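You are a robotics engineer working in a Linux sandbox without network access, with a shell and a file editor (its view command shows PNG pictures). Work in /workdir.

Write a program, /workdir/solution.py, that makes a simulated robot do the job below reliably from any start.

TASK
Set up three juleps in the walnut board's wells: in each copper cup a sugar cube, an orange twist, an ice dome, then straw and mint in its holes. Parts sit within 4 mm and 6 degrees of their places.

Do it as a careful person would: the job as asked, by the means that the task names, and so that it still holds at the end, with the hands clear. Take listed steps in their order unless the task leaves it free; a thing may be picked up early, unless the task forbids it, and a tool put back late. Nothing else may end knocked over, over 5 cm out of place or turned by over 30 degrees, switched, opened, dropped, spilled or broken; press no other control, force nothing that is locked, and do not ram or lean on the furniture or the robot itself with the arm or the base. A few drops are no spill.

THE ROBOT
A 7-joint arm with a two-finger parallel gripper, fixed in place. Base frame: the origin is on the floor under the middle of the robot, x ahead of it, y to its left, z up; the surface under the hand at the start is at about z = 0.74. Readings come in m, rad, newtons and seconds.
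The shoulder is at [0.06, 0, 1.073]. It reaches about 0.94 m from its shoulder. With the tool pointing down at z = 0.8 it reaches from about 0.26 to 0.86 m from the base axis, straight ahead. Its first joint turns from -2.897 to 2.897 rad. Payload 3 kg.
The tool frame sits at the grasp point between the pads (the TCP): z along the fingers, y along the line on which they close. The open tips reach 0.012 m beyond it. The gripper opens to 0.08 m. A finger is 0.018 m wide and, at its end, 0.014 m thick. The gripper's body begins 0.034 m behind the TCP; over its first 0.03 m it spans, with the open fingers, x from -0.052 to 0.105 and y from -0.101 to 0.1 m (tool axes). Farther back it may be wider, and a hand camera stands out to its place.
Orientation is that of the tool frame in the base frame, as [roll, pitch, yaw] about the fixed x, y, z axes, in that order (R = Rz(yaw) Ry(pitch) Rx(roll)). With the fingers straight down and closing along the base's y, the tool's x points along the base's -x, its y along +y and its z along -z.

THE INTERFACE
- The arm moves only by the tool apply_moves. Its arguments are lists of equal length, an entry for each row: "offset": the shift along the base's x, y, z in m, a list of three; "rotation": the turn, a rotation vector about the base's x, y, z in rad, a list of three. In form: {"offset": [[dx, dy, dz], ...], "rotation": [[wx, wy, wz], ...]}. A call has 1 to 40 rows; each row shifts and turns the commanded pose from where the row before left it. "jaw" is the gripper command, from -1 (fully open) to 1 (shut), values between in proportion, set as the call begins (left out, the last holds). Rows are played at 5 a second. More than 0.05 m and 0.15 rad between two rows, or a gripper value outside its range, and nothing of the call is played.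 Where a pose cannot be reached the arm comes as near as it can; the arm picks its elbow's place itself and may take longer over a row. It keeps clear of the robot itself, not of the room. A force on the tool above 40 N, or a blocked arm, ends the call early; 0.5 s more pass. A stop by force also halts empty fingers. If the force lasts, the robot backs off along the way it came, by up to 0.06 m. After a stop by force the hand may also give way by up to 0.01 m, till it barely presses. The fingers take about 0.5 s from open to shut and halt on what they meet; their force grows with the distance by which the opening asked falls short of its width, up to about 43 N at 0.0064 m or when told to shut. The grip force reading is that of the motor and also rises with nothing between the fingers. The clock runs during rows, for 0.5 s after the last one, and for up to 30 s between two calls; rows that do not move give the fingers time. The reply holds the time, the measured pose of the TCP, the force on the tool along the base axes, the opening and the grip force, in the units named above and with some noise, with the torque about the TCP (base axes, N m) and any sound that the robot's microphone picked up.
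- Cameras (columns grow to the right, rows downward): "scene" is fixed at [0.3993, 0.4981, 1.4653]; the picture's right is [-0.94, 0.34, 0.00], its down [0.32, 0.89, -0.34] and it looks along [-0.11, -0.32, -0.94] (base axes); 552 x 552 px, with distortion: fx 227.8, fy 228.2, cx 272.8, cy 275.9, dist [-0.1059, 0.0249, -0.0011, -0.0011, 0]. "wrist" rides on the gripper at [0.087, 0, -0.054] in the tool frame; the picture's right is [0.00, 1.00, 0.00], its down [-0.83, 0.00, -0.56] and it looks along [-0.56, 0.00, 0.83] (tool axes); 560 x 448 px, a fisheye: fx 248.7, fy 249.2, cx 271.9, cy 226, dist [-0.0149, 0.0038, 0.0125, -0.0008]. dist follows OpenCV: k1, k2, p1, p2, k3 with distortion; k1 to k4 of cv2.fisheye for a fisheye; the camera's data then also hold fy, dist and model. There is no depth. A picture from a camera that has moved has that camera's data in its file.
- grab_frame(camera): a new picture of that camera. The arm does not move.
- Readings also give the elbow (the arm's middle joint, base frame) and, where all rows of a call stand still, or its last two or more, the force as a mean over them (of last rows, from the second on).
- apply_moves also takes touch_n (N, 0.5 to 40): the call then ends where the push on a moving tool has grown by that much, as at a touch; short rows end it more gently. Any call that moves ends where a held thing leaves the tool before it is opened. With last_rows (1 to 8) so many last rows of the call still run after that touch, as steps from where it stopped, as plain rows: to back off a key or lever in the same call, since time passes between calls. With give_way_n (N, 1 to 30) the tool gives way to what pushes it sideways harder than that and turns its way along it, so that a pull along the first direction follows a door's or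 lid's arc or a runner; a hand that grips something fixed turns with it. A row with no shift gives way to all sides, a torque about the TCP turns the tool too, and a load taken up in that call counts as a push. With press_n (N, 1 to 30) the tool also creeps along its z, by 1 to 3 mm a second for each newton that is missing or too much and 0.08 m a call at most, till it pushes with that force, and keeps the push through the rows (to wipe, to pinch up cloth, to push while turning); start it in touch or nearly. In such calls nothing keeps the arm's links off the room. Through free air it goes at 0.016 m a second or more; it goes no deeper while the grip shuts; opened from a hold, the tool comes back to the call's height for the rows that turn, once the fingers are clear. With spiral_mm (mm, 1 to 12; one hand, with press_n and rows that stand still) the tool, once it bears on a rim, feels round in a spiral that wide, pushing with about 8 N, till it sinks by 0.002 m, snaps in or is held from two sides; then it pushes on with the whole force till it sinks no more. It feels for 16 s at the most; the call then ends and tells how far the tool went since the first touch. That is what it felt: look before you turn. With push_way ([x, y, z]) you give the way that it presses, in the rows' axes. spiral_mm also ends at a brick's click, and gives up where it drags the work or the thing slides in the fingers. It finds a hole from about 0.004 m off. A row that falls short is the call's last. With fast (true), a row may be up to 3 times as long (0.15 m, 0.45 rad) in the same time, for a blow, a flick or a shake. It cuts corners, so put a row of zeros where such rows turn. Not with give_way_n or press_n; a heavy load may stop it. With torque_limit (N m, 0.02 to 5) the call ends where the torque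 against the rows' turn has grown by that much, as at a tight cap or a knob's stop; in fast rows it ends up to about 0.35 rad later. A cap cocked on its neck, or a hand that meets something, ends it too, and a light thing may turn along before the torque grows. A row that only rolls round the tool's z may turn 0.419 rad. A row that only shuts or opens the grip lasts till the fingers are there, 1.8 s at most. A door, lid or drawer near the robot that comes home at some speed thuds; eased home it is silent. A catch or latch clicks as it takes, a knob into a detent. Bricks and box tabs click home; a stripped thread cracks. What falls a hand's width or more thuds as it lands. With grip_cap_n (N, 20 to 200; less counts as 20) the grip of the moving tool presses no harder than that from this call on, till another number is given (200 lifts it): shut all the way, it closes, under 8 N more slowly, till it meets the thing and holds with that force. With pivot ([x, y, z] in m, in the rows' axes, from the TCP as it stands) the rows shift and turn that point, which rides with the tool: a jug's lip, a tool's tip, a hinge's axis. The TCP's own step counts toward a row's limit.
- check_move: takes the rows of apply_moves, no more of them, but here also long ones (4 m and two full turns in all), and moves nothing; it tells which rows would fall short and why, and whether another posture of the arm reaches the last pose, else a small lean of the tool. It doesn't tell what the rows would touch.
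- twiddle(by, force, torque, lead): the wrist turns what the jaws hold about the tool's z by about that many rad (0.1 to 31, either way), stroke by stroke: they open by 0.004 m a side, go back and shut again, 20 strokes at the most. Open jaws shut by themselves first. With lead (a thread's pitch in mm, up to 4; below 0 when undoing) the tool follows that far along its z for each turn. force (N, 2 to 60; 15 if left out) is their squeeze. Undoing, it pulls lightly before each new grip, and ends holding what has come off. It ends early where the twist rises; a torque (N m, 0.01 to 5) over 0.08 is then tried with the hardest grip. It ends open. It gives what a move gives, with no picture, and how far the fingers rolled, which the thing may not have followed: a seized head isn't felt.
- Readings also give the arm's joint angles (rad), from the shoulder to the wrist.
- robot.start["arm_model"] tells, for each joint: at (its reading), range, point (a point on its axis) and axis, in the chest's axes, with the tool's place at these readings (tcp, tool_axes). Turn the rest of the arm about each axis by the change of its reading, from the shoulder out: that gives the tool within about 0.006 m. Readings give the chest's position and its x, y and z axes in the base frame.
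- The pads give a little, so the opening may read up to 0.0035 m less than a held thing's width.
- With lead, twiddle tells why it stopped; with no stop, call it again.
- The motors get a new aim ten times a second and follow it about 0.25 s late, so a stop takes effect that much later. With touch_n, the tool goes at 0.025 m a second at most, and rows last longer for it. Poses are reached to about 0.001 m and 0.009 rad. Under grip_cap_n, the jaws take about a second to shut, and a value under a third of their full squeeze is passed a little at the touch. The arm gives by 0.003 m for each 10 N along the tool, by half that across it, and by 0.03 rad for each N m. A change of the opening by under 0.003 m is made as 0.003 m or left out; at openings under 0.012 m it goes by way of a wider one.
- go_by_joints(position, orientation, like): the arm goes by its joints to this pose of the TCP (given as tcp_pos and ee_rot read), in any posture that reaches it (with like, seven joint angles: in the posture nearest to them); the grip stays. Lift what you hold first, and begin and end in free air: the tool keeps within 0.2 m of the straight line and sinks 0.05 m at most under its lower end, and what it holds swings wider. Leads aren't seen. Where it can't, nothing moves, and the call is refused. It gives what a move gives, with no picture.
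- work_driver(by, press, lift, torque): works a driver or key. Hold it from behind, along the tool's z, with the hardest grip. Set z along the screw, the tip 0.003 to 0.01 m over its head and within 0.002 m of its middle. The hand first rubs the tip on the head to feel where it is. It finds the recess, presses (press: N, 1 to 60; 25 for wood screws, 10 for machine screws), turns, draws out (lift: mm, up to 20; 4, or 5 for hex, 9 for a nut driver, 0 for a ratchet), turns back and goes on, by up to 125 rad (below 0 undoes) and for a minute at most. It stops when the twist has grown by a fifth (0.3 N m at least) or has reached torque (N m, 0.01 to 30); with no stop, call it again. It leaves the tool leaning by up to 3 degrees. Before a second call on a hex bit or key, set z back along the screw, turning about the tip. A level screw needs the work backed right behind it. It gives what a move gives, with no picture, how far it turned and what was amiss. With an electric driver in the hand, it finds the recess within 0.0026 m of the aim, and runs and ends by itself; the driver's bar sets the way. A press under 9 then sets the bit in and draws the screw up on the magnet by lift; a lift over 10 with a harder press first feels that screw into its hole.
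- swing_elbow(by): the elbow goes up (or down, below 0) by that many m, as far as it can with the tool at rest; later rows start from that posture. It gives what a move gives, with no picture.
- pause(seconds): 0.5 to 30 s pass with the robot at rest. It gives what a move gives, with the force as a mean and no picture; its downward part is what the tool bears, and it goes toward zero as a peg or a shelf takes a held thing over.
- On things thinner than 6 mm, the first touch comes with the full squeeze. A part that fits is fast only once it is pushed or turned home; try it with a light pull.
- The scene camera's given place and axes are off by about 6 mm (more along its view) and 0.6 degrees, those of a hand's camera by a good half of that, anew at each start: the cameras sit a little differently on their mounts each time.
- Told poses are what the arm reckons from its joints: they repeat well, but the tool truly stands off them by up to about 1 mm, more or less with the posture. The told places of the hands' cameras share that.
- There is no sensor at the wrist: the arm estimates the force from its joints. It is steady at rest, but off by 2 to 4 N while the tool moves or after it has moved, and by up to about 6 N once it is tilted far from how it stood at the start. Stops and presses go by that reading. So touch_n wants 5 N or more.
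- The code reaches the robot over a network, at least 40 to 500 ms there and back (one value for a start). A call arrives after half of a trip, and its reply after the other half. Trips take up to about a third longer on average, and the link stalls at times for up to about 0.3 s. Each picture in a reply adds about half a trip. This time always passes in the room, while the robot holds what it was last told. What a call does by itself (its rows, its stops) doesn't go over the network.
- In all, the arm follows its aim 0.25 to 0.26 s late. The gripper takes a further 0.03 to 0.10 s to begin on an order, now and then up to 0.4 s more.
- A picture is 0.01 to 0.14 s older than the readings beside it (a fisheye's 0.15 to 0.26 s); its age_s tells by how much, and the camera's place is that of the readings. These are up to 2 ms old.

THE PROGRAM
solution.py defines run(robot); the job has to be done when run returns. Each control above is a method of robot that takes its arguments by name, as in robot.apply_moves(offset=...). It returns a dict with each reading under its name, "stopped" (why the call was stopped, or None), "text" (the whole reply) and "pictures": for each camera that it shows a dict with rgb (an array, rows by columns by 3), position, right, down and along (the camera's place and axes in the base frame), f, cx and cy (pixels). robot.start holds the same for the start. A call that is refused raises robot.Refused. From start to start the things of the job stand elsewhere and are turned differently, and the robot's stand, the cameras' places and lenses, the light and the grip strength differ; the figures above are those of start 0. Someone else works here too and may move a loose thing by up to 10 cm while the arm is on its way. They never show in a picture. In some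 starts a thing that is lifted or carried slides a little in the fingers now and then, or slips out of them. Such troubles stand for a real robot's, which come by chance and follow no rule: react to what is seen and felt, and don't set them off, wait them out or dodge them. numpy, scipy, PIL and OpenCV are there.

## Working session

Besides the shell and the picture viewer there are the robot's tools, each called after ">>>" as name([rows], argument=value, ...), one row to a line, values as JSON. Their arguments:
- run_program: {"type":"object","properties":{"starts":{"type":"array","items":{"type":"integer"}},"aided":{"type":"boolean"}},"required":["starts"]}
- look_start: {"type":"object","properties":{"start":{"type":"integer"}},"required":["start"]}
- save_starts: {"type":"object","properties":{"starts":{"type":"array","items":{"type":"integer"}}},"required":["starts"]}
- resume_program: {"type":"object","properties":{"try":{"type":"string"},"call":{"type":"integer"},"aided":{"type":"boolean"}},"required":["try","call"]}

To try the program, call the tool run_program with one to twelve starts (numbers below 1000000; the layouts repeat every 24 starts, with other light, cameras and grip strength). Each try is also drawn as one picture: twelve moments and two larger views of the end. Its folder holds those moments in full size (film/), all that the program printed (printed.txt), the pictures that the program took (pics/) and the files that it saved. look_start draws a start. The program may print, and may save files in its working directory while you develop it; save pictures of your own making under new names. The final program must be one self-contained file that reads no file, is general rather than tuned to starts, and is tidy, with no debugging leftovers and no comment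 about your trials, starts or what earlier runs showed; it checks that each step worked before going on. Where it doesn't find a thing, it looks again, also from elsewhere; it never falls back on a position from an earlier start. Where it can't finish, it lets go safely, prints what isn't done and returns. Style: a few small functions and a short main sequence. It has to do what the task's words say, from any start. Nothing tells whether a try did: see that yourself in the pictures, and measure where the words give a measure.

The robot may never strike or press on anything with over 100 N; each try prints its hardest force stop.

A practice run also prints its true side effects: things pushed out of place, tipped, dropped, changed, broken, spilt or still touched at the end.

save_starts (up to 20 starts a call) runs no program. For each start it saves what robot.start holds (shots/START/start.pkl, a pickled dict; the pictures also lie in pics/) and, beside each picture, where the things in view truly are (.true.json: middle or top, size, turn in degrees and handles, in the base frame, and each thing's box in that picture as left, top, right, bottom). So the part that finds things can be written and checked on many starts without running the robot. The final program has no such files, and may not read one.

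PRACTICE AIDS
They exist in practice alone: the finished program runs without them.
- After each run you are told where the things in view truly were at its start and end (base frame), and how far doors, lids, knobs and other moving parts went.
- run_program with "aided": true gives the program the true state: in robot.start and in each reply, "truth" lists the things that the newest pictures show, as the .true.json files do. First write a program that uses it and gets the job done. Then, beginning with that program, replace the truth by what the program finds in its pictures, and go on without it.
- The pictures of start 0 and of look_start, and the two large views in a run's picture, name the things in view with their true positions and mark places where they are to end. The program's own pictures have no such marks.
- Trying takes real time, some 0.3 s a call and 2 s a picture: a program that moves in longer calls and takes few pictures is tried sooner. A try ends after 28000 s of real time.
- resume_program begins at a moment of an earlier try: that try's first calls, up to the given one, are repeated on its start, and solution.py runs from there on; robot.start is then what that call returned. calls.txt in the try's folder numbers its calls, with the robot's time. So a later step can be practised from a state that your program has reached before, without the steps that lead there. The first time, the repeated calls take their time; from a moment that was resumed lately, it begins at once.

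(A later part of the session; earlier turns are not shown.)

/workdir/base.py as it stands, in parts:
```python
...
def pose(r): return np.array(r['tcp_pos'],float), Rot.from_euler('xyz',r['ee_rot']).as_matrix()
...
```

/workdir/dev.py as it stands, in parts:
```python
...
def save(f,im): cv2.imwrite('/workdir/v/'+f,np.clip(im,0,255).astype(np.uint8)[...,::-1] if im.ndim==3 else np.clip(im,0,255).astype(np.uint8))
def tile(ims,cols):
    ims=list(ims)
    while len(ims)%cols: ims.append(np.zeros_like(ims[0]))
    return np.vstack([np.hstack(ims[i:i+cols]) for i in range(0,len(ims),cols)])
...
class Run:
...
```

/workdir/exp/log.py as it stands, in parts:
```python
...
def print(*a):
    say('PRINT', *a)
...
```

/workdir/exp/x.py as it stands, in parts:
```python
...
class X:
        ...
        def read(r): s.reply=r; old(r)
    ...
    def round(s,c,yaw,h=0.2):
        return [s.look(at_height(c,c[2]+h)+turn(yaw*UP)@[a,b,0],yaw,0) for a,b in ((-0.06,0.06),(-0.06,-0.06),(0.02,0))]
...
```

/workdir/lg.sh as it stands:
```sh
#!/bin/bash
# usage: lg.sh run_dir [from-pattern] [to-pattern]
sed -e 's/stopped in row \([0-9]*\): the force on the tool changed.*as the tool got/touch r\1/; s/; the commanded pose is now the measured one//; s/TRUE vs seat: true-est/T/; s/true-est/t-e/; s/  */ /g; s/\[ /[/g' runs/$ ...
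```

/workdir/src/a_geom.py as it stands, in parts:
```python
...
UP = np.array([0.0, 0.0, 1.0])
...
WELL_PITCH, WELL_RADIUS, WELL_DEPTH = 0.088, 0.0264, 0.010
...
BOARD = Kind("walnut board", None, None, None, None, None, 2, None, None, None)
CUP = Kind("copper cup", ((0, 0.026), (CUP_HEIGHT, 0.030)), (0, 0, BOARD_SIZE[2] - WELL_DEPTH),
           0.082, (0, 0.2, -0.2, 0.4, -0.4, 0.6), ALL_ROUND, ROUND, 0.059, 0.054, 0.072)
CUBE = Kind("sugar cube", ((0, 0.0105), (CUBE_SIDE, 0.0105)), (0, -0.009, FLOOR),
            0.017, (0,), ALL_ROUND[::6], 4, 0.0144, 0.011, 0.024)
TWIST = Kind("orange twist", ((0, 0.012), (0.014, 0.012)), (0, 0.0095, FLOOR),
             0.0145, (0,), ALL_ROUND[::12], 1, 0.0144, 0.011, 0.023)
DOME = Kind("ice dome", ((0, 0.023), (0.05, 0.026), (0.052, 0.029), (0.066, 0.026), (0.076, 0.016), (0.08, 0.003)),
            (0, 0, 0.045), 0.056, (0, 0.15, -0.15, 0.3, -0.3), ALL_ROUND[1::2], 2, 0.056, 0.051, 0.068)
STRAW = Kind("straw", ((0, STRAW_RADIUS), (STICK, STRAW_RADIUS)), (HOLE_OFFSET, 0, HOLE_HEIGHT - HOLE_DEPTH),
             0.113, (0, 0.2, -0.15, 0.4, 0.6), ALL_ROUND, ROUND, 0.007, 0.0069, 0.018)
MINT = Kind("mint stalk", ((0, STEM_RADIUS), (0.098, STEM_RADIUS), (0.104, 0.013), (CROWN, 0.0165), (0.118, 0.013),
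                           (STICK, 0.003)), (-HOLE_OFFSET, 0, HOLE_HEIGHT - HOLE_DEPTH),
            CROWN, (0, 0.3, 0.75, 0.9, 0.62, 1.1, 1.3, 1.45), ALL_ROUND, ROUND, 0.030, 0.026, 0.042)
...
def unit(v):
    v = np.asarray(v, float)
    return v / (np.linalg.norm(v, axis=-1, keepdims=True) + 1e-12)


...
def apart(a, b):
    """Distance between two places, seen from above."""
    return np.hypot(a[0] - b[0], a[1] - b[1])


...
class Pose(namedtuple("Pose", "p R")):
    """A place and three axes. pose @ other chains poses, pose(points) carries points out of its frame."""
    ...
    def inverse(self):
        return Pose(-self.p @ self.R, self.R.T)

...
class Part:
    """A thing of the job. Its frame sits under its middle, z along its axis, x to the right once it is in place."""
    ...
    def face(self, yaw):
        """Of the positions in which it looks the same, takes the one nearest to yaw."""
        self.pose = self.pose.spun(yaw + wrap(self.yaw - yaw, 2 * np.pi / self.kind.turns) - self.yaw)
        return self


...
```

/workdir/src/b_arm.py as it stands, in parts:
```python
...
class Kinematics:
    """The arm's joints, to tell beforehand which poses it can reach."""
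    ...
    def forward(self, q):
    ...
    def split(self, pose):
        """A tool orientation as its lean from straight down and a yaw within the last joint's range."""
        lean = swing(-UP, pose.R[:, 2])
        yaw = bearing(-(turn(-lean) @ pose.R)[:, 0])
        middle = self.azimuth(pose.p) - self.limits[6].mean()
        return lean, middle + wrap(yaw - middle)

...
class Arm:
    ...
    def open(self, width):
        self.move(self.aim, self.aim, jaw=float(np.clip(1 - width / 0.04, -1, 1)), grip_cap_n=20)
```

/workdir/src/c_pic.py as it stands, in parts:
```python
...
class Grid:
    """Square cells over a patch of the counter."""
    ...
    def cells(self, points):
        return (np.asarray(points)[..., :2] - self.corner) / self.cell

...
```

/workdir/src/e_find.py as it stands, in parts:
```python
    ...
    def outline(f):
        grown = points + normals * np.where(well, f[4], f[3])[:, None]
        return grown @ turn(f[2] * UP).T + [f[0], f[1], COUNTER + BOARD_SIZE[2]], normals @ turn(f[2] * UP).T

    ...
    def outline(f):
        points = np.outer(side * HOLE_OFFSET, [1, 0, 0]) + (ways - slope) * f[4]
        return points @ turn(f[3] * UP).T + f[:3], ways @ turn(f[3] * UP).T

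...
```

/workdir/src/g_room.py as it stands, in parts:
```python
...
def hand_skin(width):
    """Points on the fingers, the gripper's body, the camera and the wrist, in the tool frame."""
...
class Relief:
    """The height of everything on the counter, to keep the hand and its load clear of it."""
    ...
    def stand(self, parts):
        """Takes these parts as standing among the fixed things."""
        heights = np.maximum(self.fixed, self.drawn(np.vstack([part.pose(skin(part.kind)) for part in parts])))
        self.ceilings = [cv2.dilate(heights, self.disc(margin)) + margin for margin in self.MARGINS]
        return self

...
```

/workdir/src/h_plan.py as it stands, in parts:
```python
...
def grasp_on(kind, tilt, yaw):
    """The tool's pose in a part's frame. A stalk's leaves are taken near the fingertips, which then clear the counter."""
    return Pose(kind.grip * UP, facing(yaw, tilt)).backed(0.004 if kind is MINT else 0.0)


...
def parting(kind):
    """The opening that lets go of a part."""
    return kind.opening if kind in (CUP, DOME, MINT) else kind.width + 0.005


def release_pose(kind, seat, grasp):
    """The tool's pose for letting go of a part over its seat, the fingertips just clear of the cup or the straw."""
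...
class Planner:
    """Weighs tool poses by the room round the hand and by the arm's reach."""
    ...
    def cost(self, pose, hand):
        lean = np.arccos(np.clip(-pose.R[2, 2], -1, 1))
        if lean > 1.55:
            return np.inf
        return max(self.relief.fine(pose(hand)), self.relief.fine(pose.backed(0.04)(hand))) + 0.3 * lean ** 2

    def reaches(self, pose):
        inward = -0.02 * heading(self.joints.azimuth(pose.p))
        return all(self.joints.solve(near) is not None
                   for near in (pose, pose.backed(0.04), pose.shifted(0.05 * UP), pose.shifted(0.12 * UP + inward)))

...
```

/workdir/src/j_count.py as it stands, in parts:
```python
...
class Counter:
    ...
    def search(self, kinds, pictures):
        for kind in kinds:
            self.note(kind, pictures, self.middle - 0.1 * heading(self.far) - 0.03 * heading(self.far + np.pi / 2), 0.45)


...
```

```bash
cd /workdir && cat > t24.py <<'E'
from dev import *
for s in (72,79,76):
    r=Run(f'039_start{s}'); C=r.L['calls']; K=Kinematics(r.L['start']); out=[]
    for i,c in enumerate(C):
        if c['joint angles'] and c['name']!='grab_frame':
            q=np.array(c['joint angles']); p,R,P,A=K.forward(q)
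            sh,el,wr=P[0],P[3],P[4]; u=unit(wr-sh); e=(el-sh)-((el-sh)@u)*u; up=unit(UP-UP@u*u)
            out.append((i,np.degrees(np.arctan2(e@np.cross(up,u),e@up)),q))
    print(s,' '.join('%d:%d'%(i,a) for i,a,q in out[:40]))
    print(s,' '.join('%d:%d'%(i,a) for i,a,q in out[40::25]))
    if s==76:
        for i,a,q in out: print(i,q,C[i]['tcp_pos'])
E
python t24.py
```

```text
72 0:0 1:-1 3:0 4:0 6:0 7:0 9:0 10:0 12:0 13:0 15:-8 16:-8 18:0 19:0 21:-15 22:-15 24:-11 25:-11 27:-10 28:-10 30:-6 31:-6 33:-6 34:-6 36:-2 37:-2 39:-3 40:-3 42:-1 43:-1 45:-2 46:-2 48:-1 49:-1 51:0 52:0 54:-1 55:-1 57:-2 58:-2
72 60:-3 97:-16 133:-1 167:-4 197:-5 232:-2 264:2 296:0 323:1 357:4 385:2 415:4 448:4 473:4 503:-1 535:2 569:6 597:2 624:2 658:-9 693:-18 726:-1 758:-1 791:0 816:0 841:0 867:-8 895:0 920:0 945:0 974:0 999:0 1024:0 1052:-10 1078:-1 1103:-1 1128:-1 1157:-2 1182:-2 1207:-2 1238:0 1273:0 1309:-17 1343:-12 1376:-16 1408:-13 1440:-14 1473:-9 1504:-7 1537:-5 1569:-3 1601:-3 1633:0 1665:0 1697:2 1731:18 1756:18 1781:18 1811:9 1845:12 1879:14 1913:23 1947:33 1972:33 1997:33 2029:28 2065:10 2102:10 2140:7 2177:8 2215:25 2252:7 2290:23 2327:10 2365:13 2402:27 2440:8 2475:31 2508:10
79 0:-3 1:-3 3:11 4:11 6:1 7:1 9:13 10:13 12:0 13:0 15:4 16:4 18:0 19:0 21:15 22:15 24:11 25:11 27:12 28:12 30:7 31:7 33:8 34:8 36:1 37:2 39:5 40:5 42:-1 43:-1 45:6 46:6 48:1 49:1 51:13 52:13 54:30 55:30 57:26 58:26
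79 60:26 97:5 133:3 167:-7 199:12 232:-27 266:49 293:1 318:2 345:1 370:2 396:2 430:25 463:9 488:9 513:9 540:10 574:39 601:1 630:3 665:26 699:9 724:9 749:9 774:9 799:10 824:10 856:42 887:-28 922:-26 955:-20 987:-53 1022:-35 1052:-32 1080:-49 1116:-43 1144:-34 1179:-39 1217:-54 1254:-63 1291:-63 1325:-77 1359:-41 1391:-81 1423:-43 1455:-39 1487:-80 1519:-43 1552:-79 1584:-36 1617:-60 1650:-32 1687:-39 1725:-51 1762:0 1800:-38 1837:-21 1875:-20 1912:-26 1949:0 1987:-24 2024:-15 2062:-13 2099:-17 2134:20 2168:-13 2203:28 2240:39 2278:36 2315:38 2353:19 2390:24 2428:42 2465:36 2503:34 2540:18 2578:18 2615:42 2653:37 2689:19 2722:-13 2756:-25
76 0:-22 1:-22 3:-36 4:-36 6:-21 7:-21 9:-35 10:-35 12:-35 13:-35 15:-42
76 
0 [ 1.36 -0.36 -1.35  2.09 -0.34  1.3   0.27] [0.5563, -0.0503, 1.0741]
1 [ 1.36 -0.36 -1.35  2.1  -0.34  1.3   0.27] [0.5562, -0.0505, 1.0742]
3 [ 2.41 -0.62 -1.88  1.64 -0.63  1.48 -0.22] [0.6569, 0.1411, 1.0739]
4 [ 2.41 -0.62 -1.88  1.65 -0.63  1.48 -0.22] [0.6564, 0.1403, 1.0731]
6 [ 2.12 -0.34 -1.6   1.98 -0.33  1.32  0.26] [0.5478, 0.2051, 1.0737]
7 [ 2.12 -0.34 -1.61  1.98 -0.34  1.32  0.26] [0.5479, 0.205, 1.0737]
9 [ 2.79 -0.65 -2.02  1.52 -0.47  1.44  0.91] [0.6177, 0.3186, 1.0737]
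10 [ 2.79 -0.65 -2.02  1.52 -0.47  1.44  0.91] [0.6177, 0.3186, 1.0737]
12 [ 2.57 -0.56 -1.52  1.97 -0.54  1.4   0.41] [0.4094, 0.3964, 1.0739]
13 [ 2.57 -0.56 -1.52  1.97 -0.53  1.4   0.41] [0.4096, 0.3965, 1.074]
15 [ 2.86 -0.67 -1.62  1.84 -0.65  1.46  0.25] [0.384, 0.4604, 1.0734]
```

```bash
cd /workdir && cat t13.py | head -40; ./lg.sh 039_start72 | awk '/FIT sugar cube 0/{p=1} /FIT ice/{p=0} p' | grep -E "FIT|plan|PRINT" | head -20;  ./lg.sh 039_start78 | awk '/FIT orange twist 0/{p=1} /FIT ice/{p=0} p' | grep -E "FIT|plan|PRINT" | head -5; ./lg.sh 039_start79 | awk '/FIT sugar cube 2/{p=1} /FIT sugar cube 1/{p=0} p' | head -6; ./lg.sh 039_start74 | awk '/FIT copper cup 0/{p=1} /FIT sugar/{p=0} p' | head -6; python - <<'E'
from dev import *
C=Run('039_start73').L['calls']
for i in list(range(1570,1582))+[1636,1660]:
    c=C[i]
    if c['name']!='grab_frame': print(i,c['tag'],np.array(c['tcp_pos']),np.array(c['ee_rot']),np.array(c['joint angles']),c['stopped'])
E
```

```text
from dev import *
import os
def scene(s):
    f=f'/workdir/data/scene{s}.pkl'
    if os.path.exists(f): d=pickle.load(open(f,'rb'))
    else:
        P,d0=loadset(s); o,n=d0['o'],d0['n']; mid=o-0.1*heading(n)-0.03*heading(n+np.pi/2)
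        parts=[(k.name,f.pose.p,f.pose.R) for k in KINDS for f in find(k,P[7:],mid,0.45)[:3]]
        d=dict(o=o,n=n,parts=parts,points=surfaces(P[7:]),start={k:v for k,v in d0['start'].items() if k!='pictures'}); pickle.dump(d,open(f,'wb'))
    parts=[]
    for name,p,R in d['parts']:
        q=Part([k for k in KINDS if k.name==name][0],p); q.pose=Pose(p,R); parts.append(q)
    return d,parts
if __name__=='__main__':
  for s in map(int,sys.argv[1:]):
    d,parts=scene(s); o,n=d['o'],d['n']; K=Kinematics(d['start']); t=time.time()
    rel=Relief(with_cards(d['points'],o,heading(n)),parts,o); pl=Planner(K,rel)
    board=parts[0].face(n-np.pi/2); loose=parts[1:]; placed=[]; J=[{} for _ in range(3)]; print(s)
    if abs(wrap(board.yaw-n+np.pi/2))>1.05: board.face(n)
    for kind,ks in [(k,(2,1,0)) for k in KINDS[1:5]]+[(kd,(k,)) for k in (2,1,0) for kd in (STRAW,MINT)]:
        txt=''
        for k in ks:
            host={CUP.name:board,STRAW.name:J[k].get(DOME.name),MINT.name:J[k].get(DOME.name)}.get(kind.name) or J[k][CUP.name]
            seat=host.pose@Pose(np.array(kind.seat)+(kind is CUP)*np.array([(k-1)*WELL_PITCH,0,0]),np.eye(3))
            opts=[]
            for p in loose:
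                if p.kind is kind:
                    if kind.turns in(2,4): p.face(n-np.pi/2)
                    others=[board]+[q for q in loose+placed if q is not p]
                    opts.append((*pl.grasp(p,seat,others,[q for q in others if q is not host or kind in (CUP,STRAW,MINT)]),p))
            if not opts: continue
            c,g,spin,p=min(opts,key=lambda x:x[0]); loose.remove(p)
            if g is None:
                txt+=' | NONE at %s'%np.round([(p.middle-o)@heading(n+np.pi/2),(p.middle-o)@heading(n)],2)
                if kind is MINT:
                    rel.stand([board]+loose+placed); c,a=pl.best(crown_grasps(p),0.042); txt+=' crown %.1f yaw %.0f lean %.2f'%(c,np.degrees(wrap(K.split(a)[1]-n)),np.linalg.norm(K.split(a)[0]))
                    txt+=' puts '+str([round(float(pl.best([release_pose(kind,seat,grasp_on(kind,gr,y)) for y in np.arange(24)*np.pi/12],parting(kind))[0]),1) for gr in kind.tilts])
            else:
                a=p.pose@g; b=seat.spun(spin)@g
                txt+=' | %.1f tilt %.2f pick yaw %.0f put yaw %.0f'%(c,np.arccos(-g.R[2,2])*-np.sign(g.R[2,0]),np.degrees(wrap(K.split(a)[1]-n)),np.degrees(wrap(K.split(b)[1]-board.yaw-np.pi/2)))
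414  FIT sugar cube 0
414  plan [583.9 381.7 750.6] inf
414  PRINT a sugar cube is out of reach
414  plan [583.9 381.7 750.6] inf
414  PRINT a sugar cube is out of reach
414  plan [583.9 381.7 750.6] inf
414  PRINT a sugar cube is out of reach
414  plan [583.9 381.7 750.6] inf
414  PRINT a sugar cube is out of reach
414  plan [583.9 381.7 750.6] inf
414  PRINT a sugar cube is out of reach
414  plan [583.9 381.7 750.6] inf
414  PRINT a sugar cube is out of reach
414  PRINT not done: the sugar cube of julep 1
414  FIT orange twist 2
414  plan [545.7 284.1 751. ] 3.0 tilt 0.00
414  plan [615. 348.4 751. ] 6.7 tilt 0.00
414  plan [580.6 316.6 751. ] 3.0 tilt 0.00
503  PRINT not done: the orange twist of julep 3
503  FIT orange twist 1
1304  FIT orange twist 0
1304  plan [625.6 4.4 751. ] inf
1304  PRINT a orange twist is out of reach
1304  plan [625.6 4.4 751. ] inf
1304  PRINT a orange twist is out of reach
247  FIT sugar cube 2
247  plan [640.8 -44.2 750.9] inf
247  plan [593.8 -44. 750.7] inf
247  plan [546.7 -43.8 750.7] inf
247  PRINT a sugar cube is out of reach
247  plan [640.8 -44.2 750.9] inf
205  FIT copper cup 0
205  plan [432.8 812.2 786.8] inf
205  PRINT a copper cup is out of reach
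205  plan [432.8 812.2 786.8] inf
205  PRINT a copper cup is out of reach
205  plan [432.8 812.2 786.8] inf
1570 inspect/frame [0.4  0.46 0.99] [-3.14  0.3   3.14] [ 2.85 -0.46 -1.79  2.15 -0.92  0.93  1.6 ] None
1572 inspect [0.4  0.46 0.99] [-3.14  0.3  -1.57] [ 2.61 -0.95 -1.59  2.19 -1.06  0.92 -0.01] None
1573 inspect/frame [0.4  0.46 0.99] [-3.14  0.3  -1.57] [ 2.61 -0.95 -1.59  2.19 -1.06  0.92 -0.01] None
1575 inspect [0.41 0.46 0.99] [-3.14  0.3  -0.  ] [ 2.84 -1.23 -1.54  1.84 -0.93  1.52 -1.62] None
1576 inspect/frame [0.41 0.46 0.99] [-3.14  0.3  -0.01] [ 2.84 -1.23 -1.54  1.84 -0.94  1.52 -1.62] None
1578 inspect [0.4  0.46 0.99] [-3.13  0.26  0.21] [ 2.85 -1.15 -1.57  1.84 -0.9   1.51 -1.84] None
1579 inspect [0.4  0.46 0.99] [-3.13  0.26  0.21] [ 2.85 -1.15 -1.57  1.84 -0.9   1.51 -1.83] None
1580 inspect [0.4  0.46 0.99] [-3.14  0.3   3.14] [ 2.85 -0.44 -1.8   2.16 -0.91  0.92  1.59] None
1581 inspect/frame [0.4  0.46 0.99] [-3.14  0.3  -3.14] [ 2.85 -0.44 -1.8   2.16 -0.91  0.92  1.59] None
1636 fetch/look_closely [0.4  0.46 0.99] [-3.12  0.26  0.22] [ 2.86 -1.15 -1.57  1.84 -0.9   1.51 -1.85] None
1660 fetch/look_closely [0.33 0.47 0.97] [ 3.1  -0.03 -1.21] [ 2.85 -1.   -1.57  2.08 -1.02  1.34 -0.22] None
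```

```bash
cd /workdir && cat >> dev.py <<'E'
NM={'cup':CUP,'cube':CUBE,'twist':TWIST,'dome':DOME,'straw':STRAW,'mint':MINT,'board':BOARD}
def true_part(t):
    k=next((k for n,k in NM.items() if n in t['name'] and 'block' not in t['name']),None)
    if k is None: return None
    return Part(k,np.array(t['centre'])-UP*(k.outline[-1][0]/2 if k.outline else 0.011),np.radians(t['yaw']))
def relief_of(r):
    rel=Relief.__new__(Relief); rel.grid=Grid(r.L['middle'],0.8,0.002); rel.fixed=r.L['fixed']; return rel
E
cat > t25.py <<'E'
from dev import *
for s,call,kind,well,where in ((72,414,CUBE,0,[.5839,.3817]),(78,1304,TWIST,0,[.6256,.0044]),(79,247,CUBE,2,[.5938,-.044]),(74,205,CUP,0,[.4328,.8122])):
    r=Run(f'039_start{s}'); T={}
    for f in r.F:
        if f['call']<=call:
            for t in f['truth']: T[t.get('id',t['name']+str(np.round(t['centre'],2)))]=t
    if s==72: print(list(T.values())[0])
    P=[p for p in map(true_part,T.values()) if p and p.kind not in (MINT,)]
    part=min((p for p in P if p.kind is kind),key=lambda p:apart(p.foot,where))
    board=[p for p in P if p.kind is BOARD][0].face(r.L['far']-np.pi/2)
    rel=relief_of(r); K=Kinematics(r.L['start']); pl=Planner(K,rel)
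    cup=board.pose([(well-1)*WELL_PITCH,0,0.012]); seat=Pose(cup+board.pose.R@np.array(kind.seat if kind is not CUP else [0,0,0]),board.pose.R)
    rel.stand([p for p in P if p is not part and apart(p.foot,part.foot)>0.005 and (p.kind is not CUP or apart(p.foot,board.foot)<0.12)])
    for tilt in kind.tilts[:4]:
      print(s,'pick',[('%.1f'%pl.cost(part.pose@grasp_on(kind,tilt,y),hand_skin(kind.opening)),pl.reaches(part.pose@grasp_on(kind,tilt,y))) for y in kind.sides[::1+2*(kind is CUP)]])
    rel.stand([p for p in P if p is not part and apart(p.foot,cup)>0.02 and (p.kind is not CUP or apart(p.foot,board.foot)<0.12)])
    R=[release_pose(kind,seat,grasp_on(kind,0,y)) for y in kind.sides]
    print(s,'put',[('%.1f'%pl.cost(p,hand_skin(parting(kind))),pl.reaches(p)) for p in R[:4]])
    if kind is not CUP:
        H=R[0](hand_skin(parting(kind))); d=rel.ceilings[0][rel.cells(H)]-H[:,2]; print(d.max(),R[0].inverse()(H[d.argmax()])*1e3, rel.fixed[rel.cells(H[d.argmax()])])
    im=np.dstack([rel.fixed,rel.ceilings[0],rel.ceilings[0]]); save(f'r{s}.png',cv2.resize(np.clip((im[200:600,200:600]-0.72)/0.2*255,0,255)[::-1],(500,500)))
save('a.png',tile([cv2.imread(f'v/r{s}.png')[...,::-1] for s in (72,78,79,74)],2))
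E
python t25.py
```

```text
{'name': 'walnut serving board', 'centre': [0.359, 0.505, 0.751], 'size': [0.27, 0.095, 0.022], 'yaw': -45.0, 'tilt': 0, 'foot_top_z': [0.74, 0.762]}
72 pick [('16.9', True), ('16.9', True), ('16.9', True), ('16.9', True)]
72 put [('0.0', True), ('0.0', True), ('0.0', True), ('0.0', True)]
-0.07549999427795417 [-21. 102. -34.] 0.0
78 pick [('16.9', True), ('16.9', True)]
78 put [('0.0', True), ('0.0', True)]
-0.08649997568130496 [-9.  -9.7 12. ] 0.0
79 pick [('2.7', True), ('3.2', True), ('2.7', True), ('3.2', True)]
79 put [('0.0', False), ('0.0', False), ('0.0', False), ('0.0', False)]
-0.02800001049041756 [ 86.86 -21.   -41.  ] 0.0
74 pick [('16.9', False), ('16.9', False), ('16.9', False), ('16.9', False), ('16.9', False), ('16.9', False), ('16.9', False), ('16.9', False)]
74 pick [('16.9', False), ('16.9', False), ('16.9', False), ('16.9', False), ('16.9', False), ('16.9', False), ('16.9', False), ('16.9', False)]
74 pick [('16.9', False), ('16.9', False), ('16.9', False), ('16.9', False), ('16.9', False), ('16.9', False), ('16.9', False), ('16.9', False)]
74 pick [('16.9', False), ('16.9', False), ('16.9', False), ('16.9', False), ('16.9', False), ('16.9', False), ('16.9', False), ('16.9', False)]
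74 put [('0.5', True), ('1.2', True), ('0.5', True), ('2.1', True)]
```

View /workdir/v/a.png

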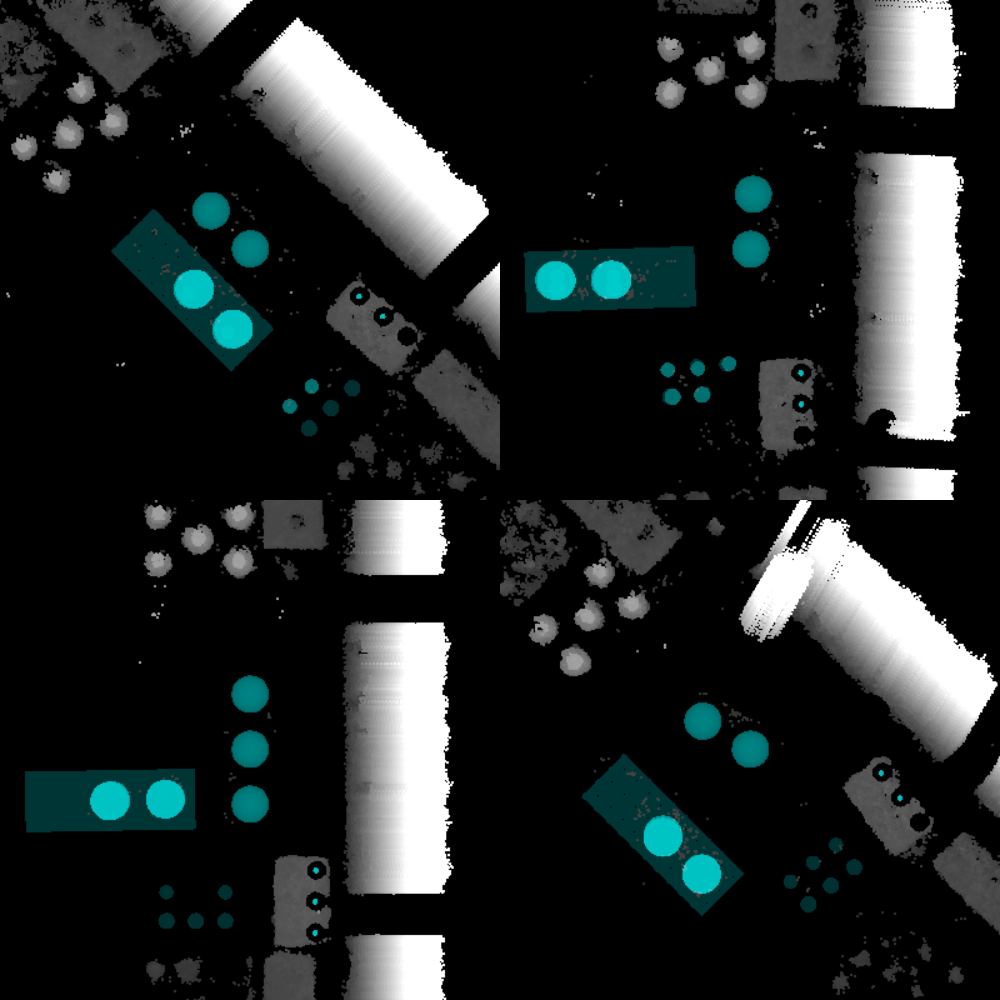

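```bash
cd /workdir && cat > t25.py <<'E'
from dev import *
for s,call,kind,well,where in ((72,114,CUBE,0,[.5839,.3817]),(78,114,TWIST,0,[.6256,.0044])):
    r=Run(f'039_start{s}'); T={}
    for f in r.F:
        if f['call']<=call:
            for t in f['truth']: T[t['name']+str(np.round(t['centre'],2))]=t
    P=[p for p in map(true_part,T.values()) if p and p.kind not in (MINT,)]
    part=min((p for p in P if p.kind is kind),key=lambda p:apart(p.foot,where))
    rel=relief_of(r); K=Kinematics(r.L['start']); pl=Planner(K,rel)
    rel.stand([p for p in P if p is not part and p.kind is not CUP])
    for y in kind.sides:
        g=part.pose@grasp_on(kind,0,y); H=g(hand_skin(kind.opening)); d=rel.ceilings[0][rel.cells(H)]-H[:,2]; print(s,pl.cost(g,hand_skin(kind.opening)),d.max(),g.inverse()(H[d.argmax()])*1e3, rel.fixed[rel.cells(H[d.argmax()])])
    print([ (t['name'],t['centre'],t['tilt']) for t in T.values() if 'mint' in t['name']])
print(open('runs/039_start72/log.txt').read()[:600])
E
python t25.py; grep -n "centre\|block\|dish\|slate" runs/039_start72/calls.txt | head -3; python - <<'E'
from dev import *
r=Run('039_start72'); T={}
for f in r.F[:38]:
    for t in f['truth']: T[t['name']+str(np.round(t['centre'],2))]=t
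for t in sorted(T.values(),key=lambda t:t['name']): print(t['name'],t['centre'],t['size'],t['yaw'],t['tilt'])
E
```

```text
72 12.177275886535607 0.006566564083099302 [ -9.   -28.67   2.  ] 0.76506656
72 16.9 0.018001367092132514 [ -5.4 -12.   12. ] 0.76650137
72 12.177275886535607 0.006566564083099302 [ 9.   28.67  2.  ] 0.76506656
72 16.9 0.06874998664855947 [110.  21. -41.] 0.0
[('mint stalk', [0.386, 0.177, 0.749], 83), ('mint stalk', [0.751, 0.5, 0.749], 83)]
78 9.265966796875011 0.0031987023353576838 [-21.   82.1 -34. ] 0.7956987
78 9.265966796875011 0.0031987023353576838 [ 21.  -82.1 -34. ] 0.7956987
[('mint stalk', [0.468, 0.052, 0.749], 83), ('mint stalk', [0.864, -0.062, 0.8], 17)]
 114  160.0 survey mount [ 3.8 -4.4 -1.2 -3.2  2.   2.6] [('cup', 3), ('cube', 3), ('twist', 3), ('dome', 3), ('straw', 3), ('mint', 3)] board -1
 114  160.0 FIT copper cup 2
 114  160.0    plan [ 70.3 504.6 785.7] 0.3 tilt 0.00
 114  160.0    plan [338.2 746.6 786.2] 0.4 tilt 0.00
 114  160.0    plan [256.9 392.5 786.5] 0.3 tilt 0.00
 124  179.9    close true-est [ 0.2  0.4 -0.6] yaw 1 tilt 0
 136  199.1    held fetch off [-0.   0.7  0. ] tilt 0/0 yaw 1 w 59.2 f 16.0 level [-0.6  1. ]
 139  205.4    held set_in off [ 0.3  0.2 -0.3] tilt 0/0 yaw 1 w 59.2 f 16.2 level [-0.4  1.8]
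 142  210.2   
black paper straw [0.626, 0.495, 0.808] [0.007, 0.007, 0.125] -40.0 0
black paper straw [0.664, 0.463, 0.808] [0.007, 0.007, 0.125] -40.0 0
copper julep cup [0.257, 0.393, 0.787] [0.06, 0.06, 0.095] 1.0 0
copper julep cup [0.07, 0.505, 0.787] [0.06, 0.06, 0.095] -133.0 0
copper julep cup [0.338, 0.747, 0.787] [0.06, 0.06, 0.095] -44.0 0
crushed ice dome [0.389, 0.632, 0.784] [0.058, 0.058, 0.08] -44.0 0
crushed ice dome [0.452, 0.571, 0.784] [0.058, 0.058, 0.08] -44.0 0
mint stalk [0.386, 0.177, 0.749] [0.033, 0.031, 0.124] 53.0 83
mint stalk [0.751, 0.5, 0.749] [0.033, 0.031, 0.124] -64.0 83
orange twist [0.546, 0.284, 0.751] [0.024, 0.016, 0.014] -53.0 0
orange twist [0.581, 0.316, 0.751] [0.024, 0.016, 0.014] -47.0 0
orange twist [0.615, 0.348, 0.751] [0.024, 0.016, 0.014] -41.0 0
walnut serving board [0.359, 0.505, 0.751] [0.27, 0.095, 0.022] -45.0 0
white sugar cube [0.515, 0.318, 0.751] [0.015, 0.015, 0.015] -47.0 0
white sugar cube [0.549, 0.35, 0.751] [0.015, 0.015, 0.015] -40.0 0
white sugar cube [0.584, 0.382, 0.751] [0.015, 0.015, 0.015] -33.0 0
```

```bash
cd /workdir && for s in 72 73 74 78 79 81 82; do echo == $s; grep -E "FIT|held " runs/039_start$s/log.txt | python -c "
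import sys,re,numpy as np
kind='';prev=None;n=0
for l in sys.stdin:
    if 'FIT' in l: kind=l.split('FIT')[1].strip(); prev=None; continue
    if 'fit_held' in l or 'straw' in kind or 'mint' in kind: continue
    o=np.array(re.search(r'off \[(.*?)\]',l).group(1).split(),float); t=re.search(r'tilt (\d+)/(\d+)',l); t=abs(int(t.group(1))-int(t.group(2)))
    if np.abs(o).max()>2.3 or t>=2:
        n+=1
        if n<14: print(kind,re.sub(' +',' ',l.strip())[:105])
"; done; ./lg.sh 039_start81 | head -60 | cut -c1-130
```

```text
== 72
orange twist 1 528 844.0 held drop_in off [ 2.7 0.9 -1. ] tilt 0/0 yaw -179 w 14.3 f 13.1 level [ 3.2 -1.9]
orange twist 1 541 862.0 held drop_in off [ 2.6 1. -0.4] tilt 0/0 yaw 180 w 14.3 f 12.5 level [ 0.2 -0.4]
ice dome 0 746 1201.3 held fetch off [ 93.7 -65.8 -3.7] tilt 0/0 yaw -1 w 55.8 f 16.2 level [-1.6 1.2]
ice dome 0 749 1207.3 held set_in off [-61.4 -61.6 66.6] tilt 0/0 yaw 0 w 55.8 f 16.0 level [3.6 3.1]
ice dome 0 760 1223.2 held set_in off [-62.6 -61.2 6.8] tilt 0/0 yaw 0 w 55.8 f 16.6 level [3.6 3.1]
== 73
copper cup 2 136 147.9 held fetch off [-0.7 1.3 0.1] tilt 2/0 yaw 2 w 59.2 f 17.8 level [-0.8 -1.4]
copper cup 2 139 154.8 held set_in off [-0.1 1.6 -0.7] tilt 2/0 yaw 3 w 59.2 f 18.5 level [0.8 0. ]
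copper cup 2 144 160.1 held set_in off [-0.3 0.9 -0.8] tilt 2/0 yaw 3 w 59.2 f 18.2 level [2.9 0.7]
== 74
orange twist 2 393 540.6 held drop_in off [-0.2 -0.4 2.6] tilt 20/0 yaw 0 w 13.6 f 13.9 level [2.7 1.9]
orange twist 2 442 603.0 held drop_in/level off [-1.1 -0.3 2.9] tilt 22/0 yaw 0 w 13.4 f 12.6 level [-0.9 1.3]
orange twist 2 462 628.0 held drop_in/level off [-0.9 -0.6 3.4] tilt 31/0 yaw 0 w 13.0 f 10.8 level [-1.7 0.6]
orange twist 2 465 631.1 held drop_in/level off [-0.6 0.5 3.5] tilt 31/0 yaw -0 w 13.0 f 11.2 level [-0.9 -0.1]
orange twist 2 468 634.2 held drop_in off [-0.2 0.3 3.6] tilt 31/0 yaw -0 w 13.0 f 10.6 level [-0.9 -0.1]
ice dome 2 687 939.5 held fetch off [85. 21.6 49.8] tilt 0/0 yaw 0 w 55.7 f 20.6 level [-0.3 0.5]
ice dome 2 690 945.4 held set_in off [ 31.3 210.2 120.9] tilt 0/0 yaw 14 w 55.7 f 21.1 level [ 3.8 -0.6]
ice dome 2 696 954.2 held set_in off [ 31.3 211.1 60.7] tilt 0/0 yaw 14 w 55.7 f 21.0 level [ 3.8 -0.6]
== 78
ice dome 1 1373 1782.4 held fetch off [62.4 63.4 50.2] tilt 0/0 yaw 0 w 55.7 f 17.4 level [ 0.8 -1.4]
ice dome 1 1376 1793.0 held set_in off [-61.6 -70.1 67.3] tilt 0/0 yaw 1 w 55.7 f 17.5 level [-4.2 -1. ]
ice dome 1 1383 1801.7 held set_in off [-60.8 -64. 6.4] tilt 0/0 yaw 1 w 55.7 f 17.6 level [-0.5 -7.2]
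== 79
orange twist 1 577 804.2 held fetch off [-0.3 0.1 -0.9] tilt 5/0 yaw -0 w 14.6 f 14.8 level [ 0.2 -0.6]
orange twist 1 580 815.0 held drop_in off [-0.6 -0.2 -0.6] tilt 6/0 yaw 0 w 14.6 f 14.9 level [-3.6 -0.3]
orange twist 1 618 863.4 held drop_in/level off [-0.7 -1. -0.4] tilt 6/0 yaw -0 w 14.6 f 14.9 level [ 1.6 -0.2]
orange twist 1 621 866.6 held drop_in/level off [-1.1 -0.5 -0.4] tilt 6/0 yaw -0 w 14.6 f 14.4 level [0.4 0.7]
orange twist 1 624 869.7 held drop_in off [-1.1 -0.5 -0.5] tilt 6/0 yaw -0 w 14.6 f 14.5 level [0.4 0.7]
== 81
== 82
copper cup 2 173 238.5 held fetch off [-0.1 -1.7 -1.2] tilt 2/0 yaw 1 w 57.3 f 20.5 level [-2.3 2.7]
copper cup 2 176 248.7 held set_in off [-0. -1.2 -1.2] tilt 2/0 yaw 1 w 57.3 f 20.5 level [-1.9 2.5]
copper cup 2 183 256.0 held set_in off [ 0. -1.3 -2.1] tilt 2/0 yaw -0 w 56.9 f 19.0 level [0.2 2.8]
114  survey mount [-4.4 0.7 -5.3 -4.8 1.8 -2.3] [('cup', 3), ('cube', 3), ('twist', 3), ('dome', 3), ('straw', 3), ('mint', 3)] bo
114  FIT copper cup 2
114  plan [239. 718.6 786.8] 0.1 tilt 0.00
114  plan [72. 624.5 787.3] 0.1 tilt 0.00
114  plan [308.3 775.6 786.5] 0.5 tilt 0.20
124  close t-e [-0.9 0.1 -1.7] yaw -2 tilt 0
134  STOP fetch stopped in row 3: the held thing left the tool [-0.8, 0.4, -2.5] [0.2394, 0.7199, 0.8749]
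134  PRINT a copper cup slipped from the fingers
147  plan [71.7 625. 787.4] 0.1 tilt 0.00
147  plan [308.6 775.9 786.4] 0.5 tilt 0.20
157  close t-e [0.3 0.6 -0.9] yaw 2 tilt 0
167  STOP fetch stopped in row 3: the held thing left the tool [-0.8, -0.2, 0.1] [0.072, 0.6247, 0.8718]
167  PRINT a copper cup slipped from the fingers
180  plan [306.1 773.8 788.2] 0.3 tilt 0.20
190  close t-e [0.4 -0.9 -0.8] yaw 1 tilt 0
197  PRINT the fingers missed a copper cup
197  plan [307.6 775.9 787.8] 0.3 tilt 0.20
216  PRINT a copper cup has been moved
216  plan [390.7 781.9 787.4] 2.5 tilt 0.40
226  close t-e [0.6 -1.1 -0.7] yaw 1 tilt 0
238  held fetch off [-0.5 0.5 -0.5] tilt 0/0 yaw 1 w 57.4 f 18.6 level [0.7 1.4]
241  held set_in off [-1.3 0.1 0.3] tilt 0/0 yaw 1 w 57.4 f 18.3 level [-0.6 -2.4]
243  settle [-0.3 0.1]
246  held set_in off [-1. 0.5 -0.2] tilt 0/0 yaw 1 w 57.4 f 18.6 level [-0.4 -0.4]
258  inspect copper cup 2 T [1. 0.6 -0.5] yaw 1 tilt 0 | seen foot [0.9 -0. 0. ] mid [0.9 -0. 0. ] yaw 1.7 tilt 0.0 q 0.93
258  FIT copper cup 1
351  PRINT a copper cup had to be looked for
697  PRINT the arm was stopped on its way
790  PRINT a copper cup had to be looked for
790  PRINT not done: the copper cup of julep 2
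790  FIT copper cup 0
883  PRINT a copper cup had to be looked for
1046  PRINT the arm was stopped on its way
1139  PRINT a copper cup had to be looked for
1325  PRINT not done: the copper cup of julep 1
1325  FIT sugar cube 2
1325  plan [533.2 431. 750.5] 3.2 tilt 0.00
1325  plan [466.6 364.4 750.7] 2.7 tilt 0.00
1325  plan [499.9 397.6 750.6] 4.9 tilt 0.00
1335  close t-e [0.4 0.3 -0.3] yaw 0 tilt 0
1340  STOP fetch/take touch r2 [-1.2, 0.4, 1.9] [0.4629, 0.3642, 0.7603]
1340  PRINT the arm was stopped on its way
1340  plan [533.2 431. 750.5] 3.2 tilt 0.00
1340  plan [466.6 364.7 751.3] 2.6 tilt 0.00
1340  plan [499.9 397.6 750.6] 4.9 tilt 0.00
1350  close t-e [0.1 -0.3 -0.4] yaw 0 tilt 0
1362  held fetch off [0.1 -0.4 -0.3] tilt 0/0 yaw 0 w 14.5 f 17.0 level [3.9 -4.1]
1365  held drop_in off [0. 0.3 0.2] tilt 0/0 yaw -0 w 14.5 f 17.0 level [3.5 -3.2]
1423  held drop_in/level off [0.2 0.5 -0.4] tilt 0/0 yaw -0 w 14.5 f 16.5 level [1.6 -0.2]
1426  held drop_in/level off [-0.1 0.3 -0.5] tilt 0/0 yaw -0 w 14.5 f 16.5 level [1.6 -0.2]
1456  held drop_in/level off [0.4 -0. -0.5] tilt 0/0 yaw -0 w 14.5 f 16.5 level [0.4 -1.1]
1519  held drop_in/level off [-0. -0. 2.5] tilt 0/0 yaw 0 w 14.5 f 16.7 level [1.6 -0.2]
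1543  held drop_in/level off [-0.4 0. 2. ] tilt 0/0 yaw -1 w 14.5 f 16.7 level [1.6 -0.2]
1563  held drop_in/level off [0.1 0.3 1.9] tilt 0/0 yaw 0 w 14.5 f 16.8 level [1.6 -0.2]
1572  held drop_in/level off [-0. -0.3 2.5] tilt 0/0 yaw 1 w 14.5 f 16.4 level [1.6 -1.2]
1578  held drop_in/level off [-0.6 0.5 2.3] tilt 0/0 yaw -0 w 14.5 f 17.1 level [3.6 -0.2]
1598  held drop_in/level off [-0.5 0.4 2.1] tilt 0/0 yaw -0 w 14.5 f 16.3 level [1.6 -0.2]
1598  level [0.2 1.6 0. ] [0.2 0.8 0. ]
1601  held drop_in off [0.1 0.5 1.8] tilt 0/0 yaw -0 w 14.5 f 17.4 level [1.6 -0.2]
1613  inspect sugar cube 2 T [0.4 0.7 -0.5] yaw -0 tilt 0 | seen foot [1.2 -0.9 0.1] mid [1.2 -0.9 0.1] yaw 2.5 tilt 0.0 q 0.86Traceback (most recent call last):
  File "<string>", line 7, in <module>
    o=np.array(re.search(r'off \[(.*?)\]',l).group(1).split(),float); t=re.search(r'tilt (\d+)/(\d+)',l); t=abs(int(t.group(1))-int(t.group(2)))
               ^^^^^^^^^^^^^^^^^^^^^^^^^^^^^^^^^^^
AttributeError: 'NoneType' object has no attribute 'group'
Traceback (most recent call last):
  File "<string>", line 7, in <module>
    o=np.array(re.search(r'off \[(.*?)\]',l).group(1).split(),float); t=re.search(r'tilt (\d+)/(\d+)',l); t=abs(int(t.group(1))-int(t.group(2)))
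               ^^^^^^^^^^^^^^^^^^^^^^^^^^^^^^^^^^^
AttributeError: 'NoneType' object has no attribute 'group'
```

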